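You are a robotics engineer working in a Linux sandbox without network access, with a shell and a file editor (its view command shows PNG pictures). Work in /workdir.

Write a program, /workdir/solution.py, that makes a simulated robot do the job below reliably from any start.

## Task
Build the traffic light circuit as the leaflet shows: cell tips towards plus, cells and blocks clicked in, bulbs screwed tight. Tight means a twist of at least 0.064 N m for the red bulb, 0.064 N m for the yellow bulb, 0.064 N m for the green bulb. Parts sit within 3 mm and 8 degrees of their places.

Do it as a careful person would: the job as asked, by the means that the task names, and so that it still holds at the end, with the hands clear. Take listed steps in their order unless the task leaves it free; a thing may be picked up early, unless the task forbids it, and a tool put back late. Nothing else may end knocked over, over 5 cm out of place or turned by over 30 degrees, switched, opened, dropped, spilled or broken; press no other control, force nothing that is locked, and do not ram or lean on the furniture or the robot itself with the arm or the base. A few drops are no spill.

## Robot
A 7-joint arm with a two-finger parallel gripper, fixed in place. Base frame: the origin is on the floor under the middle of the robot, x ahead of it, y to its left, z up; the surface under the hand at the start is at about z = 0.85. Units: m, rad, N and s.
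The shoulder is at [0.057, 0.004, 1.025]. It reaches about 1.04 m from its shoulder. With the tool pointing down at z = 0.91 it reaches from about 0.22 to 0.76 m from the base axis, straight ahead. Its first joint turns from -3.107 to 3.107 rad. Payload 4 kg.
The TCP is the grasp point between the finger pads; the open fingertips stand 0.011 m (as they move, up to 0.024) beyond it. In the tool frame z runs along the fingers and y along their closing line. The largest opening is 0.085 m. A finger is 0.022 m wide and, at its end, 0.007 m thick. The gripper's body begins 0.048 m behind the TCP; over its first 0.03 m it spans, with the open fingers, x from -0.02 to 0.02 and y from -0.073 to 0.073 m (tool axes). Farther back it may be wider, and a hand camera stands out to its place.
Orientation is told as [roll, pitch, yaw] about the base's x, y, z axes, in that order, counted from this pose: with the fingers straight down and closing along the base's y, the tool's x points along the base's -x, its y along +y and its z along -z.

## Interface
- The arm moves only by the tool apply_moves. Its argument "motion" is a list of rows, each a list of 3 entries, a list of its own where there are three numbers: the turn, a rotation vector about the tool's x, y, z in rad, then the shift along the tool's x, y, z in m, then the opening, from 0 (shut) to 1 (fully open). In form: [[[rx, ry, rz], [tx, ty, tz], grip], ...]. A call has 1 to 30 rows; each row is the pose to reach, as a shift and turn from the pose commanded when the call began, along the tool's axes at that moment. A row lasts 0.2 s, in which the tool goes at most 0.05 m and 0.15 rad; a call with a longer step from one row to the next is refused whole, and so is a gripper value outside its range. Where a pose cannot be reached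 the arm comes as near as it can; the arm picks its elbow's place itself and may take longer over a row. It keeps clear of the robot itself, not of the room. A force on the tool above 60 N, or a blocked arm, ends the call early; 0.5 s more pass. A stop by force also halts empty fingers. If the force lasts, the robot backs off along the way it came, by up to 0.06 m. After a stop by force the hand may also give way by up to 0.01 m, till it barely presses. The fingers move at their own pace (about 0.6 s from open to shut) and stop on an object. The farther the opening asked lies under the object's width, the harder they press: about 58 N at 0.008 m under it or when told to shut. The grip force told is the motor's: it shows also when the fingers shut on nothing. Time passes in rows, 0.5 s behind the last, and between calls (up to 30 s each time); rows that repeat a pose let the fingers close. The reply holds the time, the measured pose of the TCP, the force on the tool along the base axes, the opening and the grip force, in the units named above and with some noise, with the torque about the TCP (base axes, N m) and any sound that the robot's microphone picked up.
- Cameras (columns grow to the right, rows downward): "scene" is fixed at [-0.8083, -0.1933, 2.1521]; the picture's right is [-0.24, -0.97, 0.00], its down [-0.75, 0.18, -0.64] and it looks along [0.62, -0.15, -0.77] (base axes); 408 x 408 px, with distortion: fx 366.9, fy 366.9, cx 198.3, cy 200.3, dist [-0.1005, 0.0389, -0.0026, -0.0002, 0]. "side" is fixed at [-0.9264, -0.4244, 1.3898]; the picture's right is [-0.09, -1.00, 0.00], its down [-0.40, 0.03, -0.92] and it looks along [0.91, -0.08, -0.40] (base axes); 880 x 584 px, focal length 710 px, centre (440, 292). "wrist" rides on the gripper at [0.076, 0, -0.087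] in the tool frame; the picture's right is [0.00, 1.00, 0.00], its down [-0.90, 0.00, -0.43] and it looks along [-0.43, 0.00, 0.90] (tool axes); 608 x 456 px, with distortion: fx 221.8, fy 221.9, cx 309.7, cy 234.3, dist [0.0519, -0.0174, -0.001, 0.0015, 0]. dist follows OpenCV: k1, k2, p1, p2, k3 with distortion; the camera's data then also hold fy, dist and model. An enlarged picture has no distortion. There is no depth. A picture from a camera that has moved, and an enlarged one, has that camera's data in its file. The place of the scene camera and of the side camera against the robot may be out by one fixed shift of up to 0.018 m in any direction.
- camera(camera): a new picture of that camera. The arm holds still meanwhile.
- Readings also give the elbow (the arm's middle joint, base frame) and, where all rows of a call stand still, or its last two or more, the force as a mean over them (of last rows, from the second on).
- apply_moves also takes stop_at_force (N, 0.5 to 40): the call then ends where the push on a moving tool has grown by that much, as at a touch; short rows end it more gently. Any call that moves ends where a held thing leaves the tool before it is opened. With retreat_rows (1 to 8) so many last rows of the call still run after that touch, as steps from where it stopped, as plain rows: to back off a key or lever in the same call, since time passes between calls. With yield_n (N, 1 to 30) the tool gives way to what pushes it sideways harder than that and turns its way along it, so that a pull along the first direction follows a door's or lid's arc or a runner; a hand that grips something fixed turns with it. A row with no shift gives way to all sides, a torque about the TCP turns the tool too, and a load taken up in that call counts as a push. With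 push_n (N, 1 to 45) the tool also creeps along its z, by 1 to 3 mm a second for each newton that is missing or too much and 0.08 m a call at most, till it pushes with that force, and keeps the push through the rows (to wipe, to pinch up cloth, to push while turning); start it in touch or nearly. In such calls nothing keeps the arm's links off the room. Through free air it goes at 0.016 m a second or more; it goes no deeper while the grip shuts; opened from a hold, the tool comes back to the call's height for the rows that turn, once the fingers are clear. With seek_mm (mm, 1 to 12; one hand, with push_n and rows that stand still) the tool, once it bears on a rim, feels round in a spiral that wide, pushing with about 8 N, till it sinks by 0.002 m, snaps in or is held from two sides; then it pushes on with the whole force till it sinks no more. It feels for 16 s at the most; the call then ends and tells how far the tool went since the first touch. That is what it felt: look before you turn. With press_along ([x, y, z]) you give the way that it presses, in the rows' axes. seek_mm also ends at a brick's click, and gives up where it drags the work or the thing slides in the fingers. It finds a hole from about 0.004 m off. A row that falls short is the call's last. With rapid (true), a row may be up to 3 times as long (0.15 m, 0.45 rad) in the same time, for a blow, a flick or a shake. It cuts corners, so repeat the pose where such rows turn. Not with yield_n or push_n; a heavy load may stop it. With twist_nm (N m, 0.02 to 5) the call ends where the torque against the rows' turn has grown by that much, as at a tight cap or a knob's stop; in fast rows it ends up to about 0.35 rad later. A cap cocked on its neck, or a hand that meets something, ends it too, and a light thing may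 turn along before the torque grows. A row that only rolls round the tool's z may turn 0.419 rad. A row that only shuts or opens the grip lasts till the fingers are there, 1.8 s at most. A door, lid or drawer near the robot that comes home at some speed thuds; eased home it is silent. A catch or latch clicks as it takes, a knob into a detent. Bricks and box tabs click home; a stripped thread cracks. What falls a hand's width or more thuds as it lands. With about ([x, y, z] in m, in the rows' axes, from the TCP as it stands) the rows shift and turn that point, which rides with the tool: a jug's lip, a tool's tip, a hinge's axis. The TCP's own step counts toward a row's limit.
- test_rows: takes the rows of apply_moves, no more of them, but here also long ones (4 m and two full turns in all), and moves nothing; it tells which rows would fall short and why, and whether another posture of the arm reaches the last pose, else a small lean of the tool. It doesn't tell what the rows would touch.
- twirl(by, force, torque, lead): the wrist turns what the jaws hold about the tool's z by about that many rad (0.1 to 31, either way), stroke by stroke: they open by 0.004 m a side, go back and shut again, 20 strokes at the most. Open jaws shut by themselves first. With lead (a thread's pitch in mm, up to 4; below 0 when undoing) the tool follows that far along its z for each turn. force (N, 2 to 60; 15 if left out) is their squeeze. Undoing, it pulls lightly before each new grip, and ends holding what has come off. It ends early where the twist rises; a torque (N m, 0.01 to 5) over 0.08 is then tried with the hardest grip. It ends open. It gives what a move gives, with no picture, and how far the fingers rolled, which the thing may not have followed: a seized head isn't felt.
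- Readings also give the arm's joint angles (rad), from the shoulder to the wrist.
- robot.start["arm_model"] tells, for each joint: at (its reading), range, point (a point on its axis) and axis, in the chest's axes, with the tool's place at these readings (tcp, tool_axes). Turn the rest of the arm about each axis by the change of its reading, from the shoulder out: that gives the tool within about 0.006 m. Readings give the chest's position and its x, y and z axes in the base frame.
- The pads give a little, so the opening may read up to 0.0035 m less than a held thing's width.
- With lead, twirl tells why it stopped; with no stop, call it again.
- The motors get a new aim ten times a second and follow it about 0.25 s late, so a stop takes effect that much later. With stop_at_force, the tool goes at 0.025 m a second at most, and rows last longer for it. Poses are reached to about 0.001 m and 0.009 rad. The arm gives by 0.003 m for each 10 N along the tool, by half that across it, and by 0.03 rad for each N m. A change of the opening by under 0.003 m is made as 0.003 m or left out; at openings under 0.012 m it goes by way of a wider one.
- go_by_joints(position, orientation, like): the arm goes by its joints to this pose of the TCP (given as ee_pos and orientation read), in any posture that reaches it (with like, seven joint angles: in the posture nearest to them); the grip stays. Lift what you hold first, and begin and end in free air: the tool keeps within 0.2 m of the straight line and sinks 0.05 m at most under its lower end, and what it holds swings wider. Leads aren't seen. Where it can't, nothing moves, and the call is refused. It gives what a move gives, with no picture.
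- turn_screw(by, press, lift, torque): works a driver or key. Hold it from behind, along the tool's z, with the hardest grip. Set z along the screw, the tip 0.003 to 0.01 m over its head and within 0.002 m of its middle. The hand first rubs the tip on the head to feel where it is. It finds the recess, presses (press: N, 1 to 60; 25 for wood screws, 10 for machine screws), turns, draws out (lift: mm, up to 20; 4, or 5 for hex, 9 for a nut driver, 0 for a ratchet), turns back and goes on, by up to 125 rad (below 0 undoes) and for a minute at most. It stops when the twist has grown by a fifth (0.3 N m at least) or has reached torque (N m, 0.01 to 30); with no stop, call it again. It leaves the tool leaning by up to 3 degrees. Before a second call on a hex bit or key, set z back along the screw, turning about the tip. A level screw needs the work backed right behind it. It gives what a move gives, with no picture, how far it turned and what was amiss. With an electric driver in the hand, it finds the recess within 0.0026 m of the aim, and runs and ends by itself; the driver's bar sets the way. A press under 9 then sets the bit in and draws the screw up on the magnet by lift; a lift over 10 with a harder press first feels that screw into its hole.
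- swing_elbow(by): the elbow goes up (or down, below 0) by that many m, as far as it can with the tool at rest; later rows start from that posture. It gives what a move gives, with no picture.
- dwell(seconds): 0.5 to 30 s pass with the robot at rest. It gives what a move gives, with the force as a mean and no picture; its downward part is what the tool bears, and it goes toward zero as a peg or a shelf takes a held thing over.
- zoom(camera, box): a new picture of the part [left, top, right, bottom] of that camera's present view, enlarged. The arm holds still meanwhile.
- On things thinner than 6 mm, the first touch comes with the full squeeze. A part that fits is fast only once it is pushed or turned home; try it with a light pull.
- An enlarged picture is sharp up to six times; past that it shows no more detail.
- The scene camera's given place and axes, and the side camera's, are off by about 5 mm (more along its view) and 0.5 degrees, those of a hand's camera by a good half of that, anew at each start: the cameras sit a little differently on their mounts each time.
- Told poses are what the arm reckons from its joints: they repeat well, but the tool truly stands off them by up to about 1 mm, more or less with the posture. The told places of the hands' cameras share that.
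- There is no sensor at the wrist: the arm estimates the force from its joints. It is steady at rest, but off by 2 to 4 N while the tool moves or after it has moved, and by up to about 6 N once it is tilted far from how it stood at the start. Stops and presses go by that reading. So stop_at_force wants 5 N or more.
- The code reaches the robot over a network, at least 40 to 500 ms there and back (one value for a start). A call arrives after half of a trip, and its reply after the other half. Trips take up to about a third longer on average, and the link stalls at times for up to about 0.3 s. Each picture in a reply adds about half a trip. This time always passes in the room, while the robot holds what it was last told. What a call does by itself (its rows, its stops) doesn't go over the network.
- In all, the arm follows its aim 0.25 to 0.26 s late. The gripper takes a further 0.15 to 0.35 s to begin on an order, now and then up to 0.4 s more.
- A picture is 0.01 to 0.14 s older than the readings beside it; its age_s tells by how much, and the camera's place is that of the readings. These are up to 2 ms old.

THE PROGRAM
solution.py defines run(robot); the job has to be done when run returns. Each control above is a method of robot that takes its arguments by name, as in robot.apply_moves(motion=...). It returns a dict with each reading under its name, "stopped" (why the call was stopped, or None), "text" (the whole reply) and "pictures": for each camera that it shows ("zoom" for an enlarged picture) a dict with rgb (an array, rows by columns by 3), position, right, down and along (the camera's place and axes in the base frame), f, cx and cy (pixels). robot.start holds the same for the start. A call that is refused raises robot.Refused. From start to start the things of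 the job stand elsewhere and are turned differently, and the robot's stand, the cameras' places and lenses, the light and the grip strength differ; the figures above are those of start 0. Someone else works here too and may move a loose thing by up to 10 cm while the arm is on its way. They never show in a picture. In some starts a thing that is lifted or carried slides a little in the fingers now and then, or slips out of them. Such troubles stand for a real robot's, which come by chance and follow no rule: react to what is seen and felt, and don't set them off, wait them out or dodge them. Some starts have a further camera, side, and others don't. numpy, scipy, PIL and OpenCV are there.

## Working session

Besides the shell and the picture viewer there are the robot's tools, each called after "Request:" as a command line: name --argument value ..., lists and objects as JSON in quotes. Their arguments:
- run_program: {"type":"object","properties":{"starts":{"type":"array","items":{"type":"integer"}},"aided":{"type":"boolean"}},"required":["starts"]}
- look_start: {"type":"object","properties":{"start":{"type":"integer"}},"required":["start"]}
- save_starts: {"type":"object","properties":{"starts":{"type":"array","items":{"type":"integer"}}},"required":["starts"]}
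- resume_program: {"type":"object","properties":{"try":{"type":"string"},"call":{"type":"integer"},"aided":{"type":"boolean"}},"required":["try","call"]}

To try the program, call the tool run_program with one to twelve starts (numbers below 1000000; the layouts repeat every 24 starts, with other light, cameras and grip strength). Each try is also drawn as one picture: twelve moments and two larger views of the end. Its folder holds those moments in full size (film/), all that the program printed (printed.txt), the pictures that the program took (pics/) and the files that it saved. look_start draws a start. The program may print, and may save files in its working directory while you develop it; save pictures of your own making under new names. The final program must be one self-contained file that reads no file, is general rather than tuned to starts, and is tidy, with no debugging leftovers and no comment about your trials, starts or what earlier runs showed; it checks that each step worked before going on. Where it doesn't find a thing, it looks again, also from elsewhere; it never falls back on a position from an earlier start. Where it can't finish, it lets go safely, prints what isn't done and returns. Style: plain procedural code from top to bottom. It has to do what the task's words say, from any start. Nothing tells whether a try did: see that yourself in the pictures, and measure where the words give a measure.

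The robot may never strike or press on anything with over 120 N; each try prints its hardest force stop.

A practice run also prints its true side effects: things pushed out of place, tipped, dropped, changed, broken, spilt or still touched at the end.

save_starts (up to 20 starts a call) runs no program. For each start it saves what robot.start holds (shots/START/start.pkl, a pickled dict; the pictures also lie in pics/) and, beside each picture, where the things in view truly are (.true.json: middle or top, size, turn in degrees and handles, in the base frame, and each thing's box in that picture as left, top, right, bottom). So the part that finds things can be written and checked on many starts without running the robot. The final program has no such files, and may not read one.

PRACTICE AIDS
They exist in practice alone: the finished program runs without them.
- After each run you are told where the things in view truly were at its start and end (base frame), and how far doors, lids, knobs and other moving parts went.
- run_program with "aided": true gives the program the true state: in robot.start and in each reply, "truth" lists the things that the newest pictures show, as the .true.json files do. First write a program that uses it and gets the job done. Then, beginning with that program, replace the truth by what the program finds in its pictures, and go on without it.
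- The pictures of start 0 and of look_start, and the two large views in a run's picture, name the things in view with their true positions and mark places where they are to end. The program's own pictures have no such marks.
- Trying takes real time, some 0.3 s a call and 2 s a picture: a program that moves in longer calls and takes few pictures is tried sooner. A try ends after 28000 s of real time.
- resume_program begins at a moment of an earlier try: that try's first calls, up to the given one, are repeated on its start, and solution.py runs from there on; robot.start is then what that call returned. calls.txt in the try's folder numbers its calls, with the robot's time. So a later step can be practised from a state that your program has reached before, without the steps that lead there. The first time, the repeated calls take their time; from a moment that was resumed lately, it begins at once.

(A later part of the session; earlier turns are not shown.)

```bash
cd /workdir; wc -l src/*; cat src/10_base.py src/20_arm.py
```

```text
   97 src/10_base.py
  135 src/20_arm.py
   88 src/30_pictures.py
   39 src/35_colours.py
  168 src/40_boards.py
   77 src/45_trays.py
  261 src/50_parts.py
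   99 src/60_room.py
  107 src/65_space.py
  130 src/70_plan.py
  239 src/80_look.py
  248 src/90_work.py
 1688 total
"""Builds the traffic light circuit: cells, fuse, bulb holders, bulbs, button blocks.

Every part is found by fitting its shape to wrist camera pictures. Parts that lie on their
side are first stood up in the holes of a tray; all are then taken from above and put in.
Lengths are in metres. A pose is a pair (position, rotation matrix) in the base frame.
"""
from itertools import product
from types import SimpleNamespace as Record

import cv2
import numpy as np
from scipy import ndimage
from scipy.spatial.transform import Rotation

MM = 0.001
DEG = np.pi / 180
X, Y, Z = np.eye(3)
ORIGIN = np.zeros(3), np.eye(3)


class Trouble(Exception):
    """A step did not work; the text says what was seen or felt."""


# ---------------------------------------------------------------- geometry

def turn(vector):
    return Rotation.from_rotvec(vector).as_matrix()


def turn_of(matrix):
    return Rotation.from_matrix(matrix).as_rotvec()


def length(vector):
    return np.linalg.norm(vector, axis=-1)


def unit(vector):
    return vector / np.maximum(length(vector), 1e-12)[..., None]


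def wrap(angle):
    return (angle + np.pi) % (2 * np.pi) - np.pi


def place(pose, points):
    return np.asarray(points) @ pose[1].T + pose[0]


def chain(outer, inner):
    return outer[0] + (outer[1] @ inner[0][..., None])[..., 0], outer[1] @ inner[1]


def invert(pose):
    return -pose[1].T @ pose[0], pose[1].T


def stack(poses):
    return tuple(map(np.array, zip(*poses)))


def select(poses, index):
    return poses[0][index], poses[1][index]


def shifted(pose, shift):
    return pose[0] + shift, pose[1]


def apart(a, b):
    """Distance and angle between two poses."""
    return length(a[0] - b[0]), length(turn_of(a[1].T @ b[1]))


def turn_onto(start, goal):
    """The least turn that takes one direction to another."""
    axis = np.cross(start, goal)
    return turn(unit(axis + 1e-9 * X) * np.arctan2(length(axis), start @ goal))


def level_pose(x, y, z, yaw):
    return np.array([x, y, z]), turn(Z * yaw)


def yaw_of(pose):
    return np.arctan2(pose[1][1, 0], pose[1][0, 0])


def grid(*axes):
    return np.stack(np.meshgrid(*axes, indexing="ij"), -1).reshape(-1, len(axes))


def box_corners(pose, low, high):
    return place(pose, grid(*zip(low, high)))


# ---------------------------------------------------------------- arm

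DOWN = np.diag([-1.0, 1.0, -1.0])
FULL_GAP = 0.085


def read_arm(start):
    """Foot of the first axis, height of the shoulder, lengths of upper arm, forearm and hand, joint limits."""
    model = start["arm_model"]
    points = place((np.array(start["chest position"]), np.array(start["chest axes"]).T), [*model["point"], model["tcp"]])
    return Record(foot=points[0] * [1, 1, 0], height=points[1][2], links=length(np.diff(points[1::2], axis=0)),
                  limits=np.array(model["range"]))


def polar(arm, point):
    """Angle and radius of a point round the arm's first axis."""
    offset = point - arm.foot
    return np.arctan2(offset[..., 1], offset[..., 0]), length(offset[..., :2])


def joint_axes(joints):
    """The tool's rotation at these joint angles."""
    rotation = np.eye(3)
    for axis, angle in zip((Z, Y, -Z, Y, -Z, Y, -Z), joints):
        rotation = rotation @ turn(axis * angle)
    return rotation @ turn(Z * np.pi)


def posture(arm, pose):
    """Joint angles with the elbow up for one pose or many, and by how much they keep off limits and dead points."""
    upper, fore, hand = arm.links
    wrist = pose[0] - hand * pose[1][..., 2]
    swing, radius = polar(arm, wrist)
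    rise = wrist[..., 2] - arm.height
    elbow = np.arccos(np.clip((radius ** 2 + rise ** 2 - upper ** 2 - fore ** 2) / (2 * upper * fore), -1, 1))
    pitch = np.arctan2(radius, rise) - np.arctan2(fore * np.sin(elbow), upper + fore * np.cos(elbow))
    rest = turn(Y * -(pitch + elbow)[..., None]) @ turn(Z * -swing[..., None]) @ pose[1]
    bend = np.arccos(np.clip(rest[..., 2, 2], -1, 1))
    joints = np.stack([swing, pitch, 0 * swing, elbow, -np.arctan2(rest[..., 1, 2], rest[..., 0, 2]), bend,
                       np.arctan2(rest[..., 2, 1], rest[..., 2, 0])], -1)
    spare = np.minimum(joints - arm.limits[:, 0], arm.limits[:, 1] - joints) - (0.1, 0.1, 0.1, 0.1, 0.1, 0.15, 0.3)
    return joints, np.min([spare.min(-1), elbow - 0.25, bend - 0.3, 3 * radius - 0.35], axis=0)


def within_reach(arm, pose):
    """The pose, drawn in level towards the arm as far as it takes to reach it."""
    wrist = pose[0] - arm.links[2] * pose[1][:, 2] - arm.foot
    most = np.sqrt(max((0.993 * arm.links[:2].sum()) ** 2 - (wrist[2] - arm.height) ** 2, 0.01))
    return shifted(pose, -unit(wrist * [1, 1, 0]) * max(length(wrist[:2]) - most, 0))


def tool_pose(reply):
    return np.array(reply["ee_pos"]), Rotation.from_euler("xyz", reply["orientation"]).as_matrix() @ DOWN


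def keep(job, reply):
    """Takes over the readings of a reply."""
    job.reply = reply
    job.tool = tool_pose(reply)
    job.gap = reply["finger_gap"]
    job.sounds += str(reply.get("heard", ""))
    return reply


def follow(job, poses, **options):
    """Runs through the poses, a row each; False if the move was stopped or fell short."""
    origin = job.tool
    for first in range(0, len(poses), 30):
        some = poses[first:first + 30]
        steps = [chain(invert(origin), pose) for pose in some]
        rows = [[turn_of(step[1]).tolist(), step[0].tolist(), job.opening / FULL_GAP] for step in steps]
        reply = keep(job, job.robot.apply_moves(motion=rows, **options))
        if reply["stopped"] or "out of reach" in reply["text"]:
            return False
        origin = some[-1]
    return True


def between(a, b, stride=0.04, swing=0.13):
    """Poses on the straight way from a (left out) to b."""
    distance, angle = apart(a, b)
    count = int(max(distance / stride, angle / swing)) + 1
    spin = turn_of(a[1].T @ b[1])
    return [(a[0] + (b[0] - a[0]) * k, a[1] @ turn(spin * k)) for k in np.arange(1, count + 1) / count]


def move(job, pose, stride=0.04, **options):
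    return follow(job, between(job.tool, pose, stride), **options)


def set_opening(job, opening):
    job.opening = float(np.clip(opening, 0.0, FULL_GAP))
    follow(job, [job.tool])


def unwind(job):
    """Rises well above the work and goes by the joints into the plain posture, with the elbow up."""
    move(job, within_reach(job.arm, shifted(job.tool, Z * (1.22 - job.tool[0][2]))))
    angle = polar(job.arm, job.tool[0])[0]
    for side, radius in product((0, 0.3, -0.3), (0.36, 0.5)):
        pose = lookout(job, angle + side, radius, 1.33)
        angles = Rotation.from_matrix(pose[1] @ DOWN).as_euler("xyz")
        try:
            keep(job, job.robot.go_by_joints(position=pose[0].tolist(), orientation=angles.tolist(),
                                             like=posture(job.arm, pose)[0].tolist()))
            return
        except job.robot.Refused:
            continue


def lift_elbow(job, slack):
    """Swings the elbow back up if it has strayed from its highest place by more than slack."""
    swing, pitch = posture(job.arm, job.tool)[0][:2]
    highest = job.arm.foot + Z * job.arm.height + turn(Z * swing) @ turn(Y * pitch) @ Z * job.arm.links[0]
    if length(job.reply["elbow"] - highest) > slack:
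        keep(job, job.robot.swing_elbow(by=0.3))


def swing_path(job, start, goal):
    """Poses from start round the arm's first axis to goal, turned the way that the joints allow."""
    ends = []
    for pose, joints in ((start, np.array(job.reply["joint angles"])), (goal, posture(job.arm, goal)[0])):
        ends.append([*polar(job.arm, pose[0]), pose[0][2], *turn_of(joint_axes(joints).T @ pose[1]), *joints])
    fine = []
    for angle, radius, height, *turns in np.linspace(*ends, 61):
        position = job.arm.foot + [radius * np.cos(angle), radius * np.sin(angle), height]
        fine.append(within_reach(job.arm, (position, joint_axes(turns[3:]) @ turn(turns[:3]))))
    path, last = [], start
    for pose, after in zip(fine[1:], fine[2:] + [None]):
        if after is None or max(np.array(apart(last, after)) / (0.04, 0.13)) > 1:
            path += between(last, pose)
            last = pose
    return path
```

```bash
cd /workdir; cat src/80_look.py
```

```text
# ---------------------------------------------------------------- looking round

FAR_BOX, HAND_BOX = (152, 40, 456, 268), (158, 100, 462, 328)
IN_LINE = 0.3 * MM, 0.3 * MM, 4 * MM, 0.01, 0.01, 0.01
UNMOVED = 0.3 * MM, 0.3 * MM, 0.3 * MM, 0.002, 0.005, 0.002
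SLID = 3 * MM, MM, 3 * MM, 0.005, 0.1, 0.005


class Moved(Trouble):
    """The room is no longer as it was surveyed."""


def stations(job, point, count):
    """Tool poses from which the camera has a clear view of the point, from sides far apart."""
    angle, radius = polar(job.arm, point)
    options, chosen = [], []
    for way in (np.arange(0, 360, 45) + 17 * job.troubles) * DEG:
        out = np.clip(min(radius, 0.64) + 0.11 * np.cos(way), 0.2, 0.68)
        side = 0.11 * np.sin(way) / out
        for height in (1.15, 1.22, 1.33):
            pose = lookout(job, angle + side, out, height, np.arctan2(radius * np.cos(side) - out, height - point[2]) + 12 * DEG)
            if posture(job.arm, pose)[1] > 0.1 and margins_kept(job, stack([pose]), hand_points(job.gap), 0.025)[0] == len(MARGINS):
                eye = place(pose, job.mount[0])
                hidden = margins_kept(job, stack([ORIGIN]), np.linspace(point, eye, 60)[4:], 0)[0] < 3
                options.append((pose, eye, 0.15 * hidden + 0.4 * height + 0.1 * length(pose[0] - job.tool[0])))
                break
    while options and len(chosen) < count:
        worth = [min([0.18] + [length(eye - other[1]) for other in chosen]) - flaw for _, eye, flaw in options]
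        chosen.append(options.pop(np.argmax(worth)))
    return [pose for pose, _, _ in chosen]


def look_at(job, point, radius, count=3):
    views = []
    for pose in stations(job, point, count):
        travel(job, pose)
        views.append(close_picture(job, point, radius))
    if not views:
        raise Trouble("the camera cannot get near")
    return views


def refit(base, views):
    """Updates the pose of the board or a tray, where the pictures show enough of it."""
    pose, matched, looked = fit_flat(base, views, (3 * MM, 2 * MM, 1.2 * MM))
    if looked > 40 and matched < 0.25 * looked:
        raise Moved(f"the {base.name} is not where it was")
    if matched > 25:
        base.pose = pose


def find_board(job):
    """Looks round for the circuit board, then measures it and the wrist camera from near by."""
    ahead, views = polar(job.arm, job.tool[0])[0], []
    unwind(job)
    for turns in ((0, 45, -45), (-90, 90), (22, -22)):
        for angle in turns:
            travel(job, lookout(job, ahead + angle * DEG, 0.36, 1.33))
            views.append(wide_picture(job))
        job.board = spot_board(job, views, np.arange(0, 360, 3) * DEG)
        if job.board.score < 0.15:
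            continue
        (angle, radius), near = polar(job.arm, job.board.pose[0]), []
        for side, out, height, lean, twist in ((0, -0.06, 1.33, 20, 0), (0, -0.04, 1.14, 20, 0), (0.2, -0.04, 1.14, 0, 2.0),
                                               (0, 0.12, 1.14, -10, 0), (-0.2, -0.04, 1.14, 0, -2.0)):
            pose = lookout(job, angle + side, radius + out, height, lean * DEG, twist)
            if posture(job.arm, pose)[1] > 0:
                travel(job, pose)
                near.append(close_picture(job, job.board.pose[0], 0.11))
        if near and calibrate(job, near) > 0.4:
            job.balance = white_balance(near, job.board)
            return
        job.mount_error = ORIGIN
    raise Trouble("the circuit board was not found")


def survey(job):
    """Pictures the whole work place from high up, and finds the board, the trays, the loose parts and the clutter."""
    job.surveys += 1
    middle, job.far_views, sharp = polar(job.arm, job.board.pose[0])[0] + (job.surveys % 3 - 1) * 9 * DEG, [], []
    for radius, lean, sweep, count in ((0.29, 8, 62, 5), (0.42, 15, -69, 7), (0.6, 15, 57, 7)):
        for angle in np.linspace(-sweep, sweep, count):
            travel(job, lookout(job, middle + angle * DEG, radius, 1.33, lean * DEG))
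            job.far_views.append(wide_picture(job))
            sharp.append(enlarged_picture(job, FAR_BOX))
    if job.surveys > 1:
        rough = spot_board(job, job.far_views, yaw_of(job.board.pose) + np.arange(-60, 61, 2) * DEG)
        fits = [fit_flat(board, sharp, (6 * MM, 4 * MM, 3 * MM, 2 * MM)) for board in (job.board, rough)]
        job.board.pose = max(fits, key=lambda fit: fit[1])[0]
    trays = spot_trays(job, sharp)
    if not (trays or job.trays):
        raise Moved("the trays were not found")
    for old, new in zip(job.trays, trays or []):
        old.pose = new.pose
    job.trays = job.trays or trays
    find_parts(job, sharp)
    job.surveyed, job.clutter = known_shapes(job), None
    chart_room(job)


def body_colour(kind):
    return kind.pieces[0].colour


def look_alikes(kind):
    return [other for other in KINDS if body_colour(other) == body_colour(kind)]


def is_taken(job, point, kind):
    """Whether a part of this body colour is already fast at the point."""
    return any(part.fast and body_colour(part.kind) == body_colour(kind) and length((part.pose[0] - point)[:2]) < 0.03
               for part in job.parts)


def find_parts(job, views):
    """Gives each loose part the pose of its best match in the pictures, if any, and the patches that it may be."""
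    for part in job.parts:
        part.pose = chain(job.board.pose, part.slot) if part.fast else None
    loose = [part for part in job.parts if not part.fast and part is not job.held]
    for colour in sorted({body_colour(part.kind) for part in loose}):
        mine = [part for part in loose if body_colour(part.kind) == colour]
        leads = [point for point in patches(job, views, colour) if not is_taken(job, point, mine[0].kind)][:7]
        matches = [identify(job, views, look_alikes(mine[0].kind), point) for point in leads]
        matches = [match for match in matches if match.value > 200
                   and match.share > (0.3 if ground(job, match.pose[0][None]) > TABLE else 0.46)]
        for part in mine:
            part.leads = leads
            best = max((match for match in matches if match.kind is part.kind), key=lambda match: match.value, default=None)
            if best:
                part.pose = best.pose
                matches = [match for match in matches if length(match.pose[0] - best.pose[0]) > 0.018]


def settled(job, views, kind, pose):
    """The pose, set upright and at its known height if the part stands in a tray's hole."""
    for spot in holes_for(job, kind):
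        if length(pose[0] - pose_of(spot)[0]) < 7 * MM and pose[1][2, 2] > np.cos(20 * DEG):
            upright = np.r_[pose[0][:2], pose_of(spot)[0][2]], turn_onto(pose[1][:, 2], Z) @ pose[1]
            return fit_edges(job, views, kind, upright, (0.01, 0.01, 0, 0, 0, 0.3))[0]
    return pose


def look_for(job, part, point):
    """Looks closely at a point; True if the part is there. Another part found there is noted, too."""
    chart_room(job, part)
    views = look_at(job, point, 0.045)
    for lift in (0, 25 * MM):
        match = identify(job, views, look_alikes(part.kind), point, lift, [part.pose] * (part.pose is not None))
        if match.share > max(0.52 - 0.02 * job.troubles, 0.42) and match.value > 220:
            break
    else:
        return False
    owner = part if match.kind is part.kind else next(other for other in job.parts if other.kind is match.kind)
    if owner.fast or is_taken(job, match.pose[0], part.kind):
        return False
    for other in job.parts:
        if not other.fast and other.pose is not None and length(other.pose[0] - match.pose[0]) < 0.015:
            other.pose = owner.pose
    owner.pose = settled(job, views, match.kind, match.pose)
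    column, row = np.rint(map_cells(match.pose[0])).astype(int)
    if job.clutter[row - 4:row + 5, column - 4:column + 5].max() > TABLE + MM:
        job.surveyed, job.clutter = job.surveyed + shapes_of(match.kind, match.pose), None
    return owner is part


def locate(job, part):
    """Measures a loose part where it was last seen, or else wherever the survey showed its colour."""
    if part.pose is not None and look_for(job, part, part.pose[0]):
        return
    if part.pose is None or part.searched:
        part.pose = None
        for point in part.leads[:5]:
            if not is_taken(job, point, part.kind) and look_for(job, part, point):
                return
    part.pose, part.searched = None, True
    raise Moved("it is not where it was looked for")


def over_seat(job, part):
    """How far the part stands above its seat in the board, or None if it is not in line with that."""
    if part.pose is None:
        return None
    seat = chain(job.board.pose, part.slot)
    offset, fits = part.pose[0] - seat[0], np.einsum("ij,ij->j", seat[1], part.pose[1])
    square = fits[2] > np.cos(20 * DEG) and (is_round(part.kind) or abs(fits[0]) > np.cos(10 * DEG))
    return offset[2] if square and length(offset[:2]) < 5 * MM and abs(offset[2]) < 14 * MM else None


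def coloured_share(job, view, kind, pose):
    """How much of the body's colour the picture shows where the body would be at this pose."""
    body = drawn(job, view, kind, *stack([pose]), 1.0)[0] == 1
    return colour_map(job, view, body_colour(kind))[body].sum() / (body.sum() + 1)


def inspect(job, parts, point, radius):
    """Measures the board and parts that should be in it; one that is gone or stands proud no longer counts as fast."""
    chart_room(job)
    views = look_at(job, point, radius)
    refit(job.board, views)
    for part in parts:
        seat, bulb = chain(job.board.pose, part.slot), part.kind.family == "bulb"
        fits = [fit_edges(job, views, part.kind, shifted(seat, Z * rise * MM), IN_LINE) for rise in (0, 4, 8)]
        pose, share = max(fits, key=lambda fit: fit[1])
        part.pose = pose if share > 0.45 and not bulb else seat
        there = np.median([coloured_share(job, view, part.kind, part.pose) for view in views]) > 0.55
        part.seen_in = there and (part.fast or bulb or share > 0.45)
        part.fast = part.fast and there and (part.pose[0][2] < seat[0][2] + 2 * MM or part.presses > 1)


def crossways_match(job, view, kind, pose):
    """How much of the outline that runs across the picture lies on sharp edges; a slide in the fingers moves those."""
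    marks, _ = edge_marks(job, view, kind, pose, 0.8 * MM)
    return sum(np.exp(-(misses(pose, [mark]) / (0.35 * MM)) ** 2) @ (ramp(mark.strengths, 0, 0.15) * mark.normals[:, 1] ** 2)
               for mark in marks)


def look_at_hand(job):
    """Measures how the held part sits in the fingers; returns the picture."""
    if job.gap < 0.015 or job.reply["grip_force"] < 4:
        raise Trouble("it has slipped out of the fingers")
    kind, view = job.held.kind, enlarged_picture(job, HAND_BOX)
    guess, axes = chain(view.tool, job.hold), view.tool[1]
    scores = likeness(job, [view], kind, guess[0])
    starts = [guess]
    for pitch in np.array([0, -9, 9, -20, 20, -35, 35]) * DEG:
        slides = grid(np.arange(-12, 13, 2) * MM, [0], np.arange(-6, 19, 2) * MM, [0], [pitch], [0])
        slid = stack([nudged(guess, slide, axes) for slide in slides])
        starts.append(select(slid, scores(*slid).argmax()))
    fits = [fit_edges(job, [view], kind, guess, UNMOVED, axes)]
    fits += [fit_edges(job, [view], kind, start, SLID, axes) for start in starts]
    values = [crossways_match(job, view, kind, pose) * (1 - 0.3 * apart(pose, guess)[1]) for pose, _ in fits]
    values[0] *= 1.15
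    pose, share = fits[np.argmax(values * np.maximum(scores(*stack([pose for pose, _ in fits])), 0))]
    if share < 0.3:
        raise Trouble("the camera does not show how it sits in the fingers")
    job.hold = chain(invert(view.tool), pose)
    return view
```

```bash
cd /workdir; cat src/90_work.py
```

```text
# ---------------------------------------------------------------- taking and putting

TOUCH = 8


def back_off(job):
    move(job, within_reach(job.arm, shifted(job.tool, way_out(job.tool) * HOVER)), 0.02)


def reach_for(job, part, tool, width):
    """Brings the open fingers down round the part, after a last look that it is still there."""
    set_opening(job, width + SPARE_GAP)
    chart_room(job)
    travel(job, shifted(tool, way_out(tool) * HOVER))
    view = close_picture(job, part.pose[0], 0.04)
    seen, share = fit_edges(job, [view], part.kind, part.pose, (MM, 3 * MM, MM, 0.02, 0.02, 0.02), tool[1])
    if share < max(0.6 - 0.07 * job.troubles, 0.3):
        raise Trouble("it no longer lies as it did")
    part.failed_grips.append(tool)
    shift = tool[1][:, 1] * ((seen[0] - part.pose[0]) @ tool[1][:, 1])
    part.pose, tool = shifted(part.pose, shift), shifted(tool, shift)
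    close = shifted(tool, way_out(tool) * 0.7 * HOVER)
    follow(job, between(job.tool, close, 5 * MM) + between(close, tool, 4 * MM), stop_at_force=TOUCH)
    if apart(job.tool, tool)[0] > 4 * MM:
        back_off(job)
        raise Trouble("the fingers met something on the way down")


def squared(kind, hold):
    """A part's pose in the tool frame, turned to lie flat against the pads."""
    closing = hold[1][1]
    across = is_round(kind) and abs(closing[2]) < 0.7
    flat = unit(closing * ((1, 1, 0) if across else np.abs(closing) == np.abs(closing).max()))
    hold = hold[0], turn_onto(hold[1] @ flat, Y) @ hold[1]
    return rolled_towards(hold, Y) if across else hold


def take(job, part):
    chart_room(job, part)
    plan = choose_grip(job, part)
    if plan.spot.use == "stand":
        chart_room(job)
        refit(plan.spot.base, look_at(job, pose_of(plan.spot)[0], 0.1, 2))
    reach_for(job, part, plan.tool, plan.width)
    job.taken_at = job.tool
    set_opening(job, plan.width - 3.5 * MM if part.kind.family == "bulb" else 0)
    if job.reply["grip_force"] < 5 or abs(job.gap - plan.width) > 4.5 * MM:
        set_opening(job, plan.width + SPARE_GAP)
        back_off(job)
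        raise Trouble("the fingers did not close on it")
    job.held, job.spots, part.failed_grips, part.presses = part, plan.spots, [], 0
    job.hold = squared(part.kind, chain(invert(job.taken_at), part.pose))
    move(job, within_reach(job.arm, shifted(job.tool, Z * HOVER)), 0.012)


def release(job):
    job.held.pose, job.held.seen_in, job.held = chain(job.tool, job.hold), False, None
    set_opening(job, job.gap + SPARE_GAP)
    back_off(job)


def press(job, slack):
    """Pushes down step by step till it clicks, then takes the load off; slack is how far the arm is sprung."""
    top = job.tool[0][2]
    for _ in range(12):
        clicked = "snap" in job.sounds
        if job.reply["wrist_force"][2] > 47 or not move(job, shifted(job.tool, -Z * 3 * MM)):
            break
        slack += 3 * MM
        if clicked:
            break
    move(job, shifted(job.tool, Z * max(slack - (top - job.tool[0][2]), 0)), 5 * MM)
    return "snap" in job.sounds


def line_up(job, spot):
    """Brings the held part over a spot and measures both in one picture; gives the tool's pose for the spot."""
    travel(job, shifted(chain(pose_of(spot), invert(job.hold)), Z * HOVER))
    for rise in (0.55 * HOVER, 0.45 * HOVER):
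        before = job.hold
        view = look_at_hand(job)
        if max(np.array(apart(before, job.hold)) / (4 * MM, 7 * DEG)) > 1:
            raise Trouble("it has slid in the fingers")
        refit(spot.base, [view])
        goal = chain(pose_of(spot), invert(job.hold))
        move(job, shifted(goal, Z * rise), 0.012)
    job.sounds = ""
    return goal


def put(job, part):
    """Puts the held part into the board or, if it is not held the right way for that, onto a tray."""
    look_at_hand(job)
    chart_room(job, part)
    spot = choose_spot(job, part, job.spots)
    thread = 3 * MM * (spot.use == "fit" and part.kind.family == "bulb")
    goal = shifted(line_up(job, spot), Z * thread)
    far_enough = goal[0][2] + (14 if part.kind is CELL and spot.use == "fit" else 7.5) * MM
    move(job, goal, 3 * MM, stop_at_force=TOUCH)
    if job.tool[0][2] > far_enough and spot.use != "lay":
        follow(job, [job.tool] * 2, push_n=11, seek_mm=4, press_along=(-Z @ job.tool[1]).tolist())
    if job.tool[0][2] > far_enough:
        back_off(job)
        spot.choice.value += 5 * (spot.use != "fit")
        raise Trouble(f"it does not go into the {spot.base.name}")
    if spot.use == "fit" and not thread:
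        part.fast = press(job, 0 if job.reply["stopped"] else job.tool[0][2] - goal[0][2])
    release(job)


def upright_over(job, point, yaws):
    """The tool pointing straight down at a point, at the yaw of these that suits the wrist best."""
    return max(((point, turn(Z * yaw) @ DOWN) for yaw in yaws), key=lambda pose: -abs(posture(job.arm, pose)[0][6]))


def press_home(job, part):
    """Presses a part into its seat with the fingertips, set on its body either side of the middle."""
    gap = 22 * MM
    top = part.pose[0] + Z * ((13 if part.kind is CELL else 10) * MM + fingertip(gap))
    tool = upright_over(job, top, yaw_of(job.board.pose) + (part.kind is CELL) * np.pi / 2 + np.array([0, np.pi]))
    set_opening(job, gap)
    travel(job, shifted(tool, Z * HOVER))
    job.sounds, goal = "", shifted(tool, -Z * 2 * MM)
    move(job, goal, 3 * MM, stop_at_force=TOUCH)
    clicked = press(job, 0 if job.reply["stopped"] else job.tool[0][2] - goal[0][2])
    part.fast = clicked or over_seat(job, part) < 2 * MM
    back_off(job)


def twist_felt(job):
    """Gives the bulb between the fingers a small turn, and tells the twist with which it resists."""
    set_opening(job, 24 * MM)
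    move(job, (job.tool[0], job.tool[1] @ turn(Z * 0.15)))
    loaded = keep(job, job.robot.dwell(seconds=0.6))["wrist_torque"][2]
    set_opening(job, 36 * MM)
    return loaded - keep(job, job.robot.dwell(seconds=0.6))["wrist_torque"][2]


def screw_in(job, part):
    """Turns a bulb that stands in its holder till it is tight."""
    part.pose = shifted(chain(job.board.pose, part.slot), Z * 4 * MM)
    tool = upright_over(job, part.pose[0] + Z * (fingertip(27 * MM) - 8 * MM), [polar(job.arm, part.pose[0])[0] + np.pi])
    set_opening(job, 38 * MM)
    travel(job, shifted(tool, Z * HOVER))
    refit(job.board, [enlarged_picture(job, HAND_BOX)])
    tool = np.r_[place(job.board.pose, part.slot[0])[:2], tool[0][2]], tool[1]
    if move(job, tool, 4 * MM, stop_at_force=TOUCH):
        keep(job, job.robot.twirl(by=19, force=15, torque=0.08, lead=2))
        part.fast = any(twist_felt(job) > 0.12 for _ in range(3))
    back_off(job)


# ---------------------------------------------------------------- the job

def parts_in_order():
    """The parts in the leaflet's order, each with its seat in the board's frame."""
    seats = [(CELL, (x, CELL_ROW, 16)) for x in (-28, 28)] + [(FUSE, (COLUMNS["blue"], HOLDER_ROW, 10))]
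    for kinds, row, height in ((HOLDERS, HOLDER_ROW, 10), (BULBS, HOLDER_ROW, 50.6), (BUTTONS, BUTTON_ROW, 10)):
        seats += [(kind, (COLUMNS[kind.colour], row, height)) for kind in kinds]
    return [Record(kind=kind, slot=(np.array(seat) * MM, LYING if kind is CELL else np.eye(3)), pose=None, leads=[],
                   fast=False, seen_in=False, searched=False, presses=0, failed_grips=[]) for kind, seat in seats]


def open_job(robot):
    job = Record(robot=robot, arm=read_arm(robot.start), sounds="", opening=FULL_GAP, mounts=[], mount_error=ORIGIN,
                 parts=parts_in_order(), trays=[], far_views=[], surveyed=[], clutter=None, room=None,
                 held=None, surveys=0, stale=True, troubles=0)
    job.lens = make_view(job, keep(job, robot.start)["pictures"]["wrist"])
    return job


def next_step(job, part):
    """Does the next thing that brings the part nearer to being fast in its seat."""
    if job.stale:
        survey(job)
        job.stale = False
    if job.held:
        put(job, job.held)
        return
    if over_seat(job, part) is not None:
        inspect(job, [part], part.pose[0], 0.09)
    if part.seen_in and part.fast:
        return
    bulb = part.kind.family == "bulb"
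    if part.seen_in and (bulb or part.presses < 2):
        part.presses, part.seen_in = part.presses + 1, False
        (screw_in if bulb else press_home)(job, part)
        if not part.fast:
            raise Trouble("it did not come tight" if bulb else "it did not click in")
        return
    locate(job, part)
    rise = over_seat(job, part)
    part.fast = part.seen_in = not bulb and rise is not None and rise < 2 * MM
    if not part.fast:
        take(job, part)


def note_loss(job):
    """If the fingers have lost their part, it is looked for under the hand next."""
    if job.held and (job.gap < 0.015 or job.reply["grip_force"] < 4):
        under = place(job.tool, job.hold[0])
        job.held.pose, job.held = (np.r_[under[:2], ground(job, under[None]) + 12 * MM], LYING), None


def put_back(job):
    """Sets a held part down where it was taken."""
    note_loss(job)
    if job.held:
        travel(job, within_reach(job.arm, shifted(job.taken_at, Z * HOVER)))
        move(job, job.taken_at, 3 * MM, stop_at_force=TOUCH)
        release(job)


def fit_part(job, part):
    """Works on one part till it is fast in its seat and seen there, or has given too much trouble."""
    job.troubles = 0
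    for _ in range(30):
        if (part.fast and part.seen_in) or job.troubles > 9:
            break
        try:
            next_step(job, part)
        except (Trouble, job.robot.Refused) as trouble:
            print(f"{part.kind.name}: {trouble}")
            job.troubles += 1
            job.stale = job.stale or isinstance(trouble, Moved)
            note_loss(job)
            if job.troubles % 4 == 0:
                put_back(job)
    put_back(job)


def run(robot):
    job = open_job(robot)
    try:
        find_board(job)
        for _ in range(2):
            for part in job.parts:
                if part.kind.family != "bulb" or job.parts[job.parts.index(part) - 3].fast:
                    fit_part(job, part)
            inspect(job, [part for part in job.parts if part.fast], job.board.pose[0], 0.12)
            if all(part.fast for part in job.parts):
                break
    except (Trouble, robot.Refused) as trouble:
        print(f"Stopped: {trouble}")
        put_back(job)
    move(job, within_reach(job.arm, shifted(job.tool, Z * max(1.2 - job.tool[0][2], 0))))
    missing = [part.kind.name for part in job.parts if not part.fast]
    print("Not done: " + ", ".join(missing) if missing else "The circuit is built.")
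```

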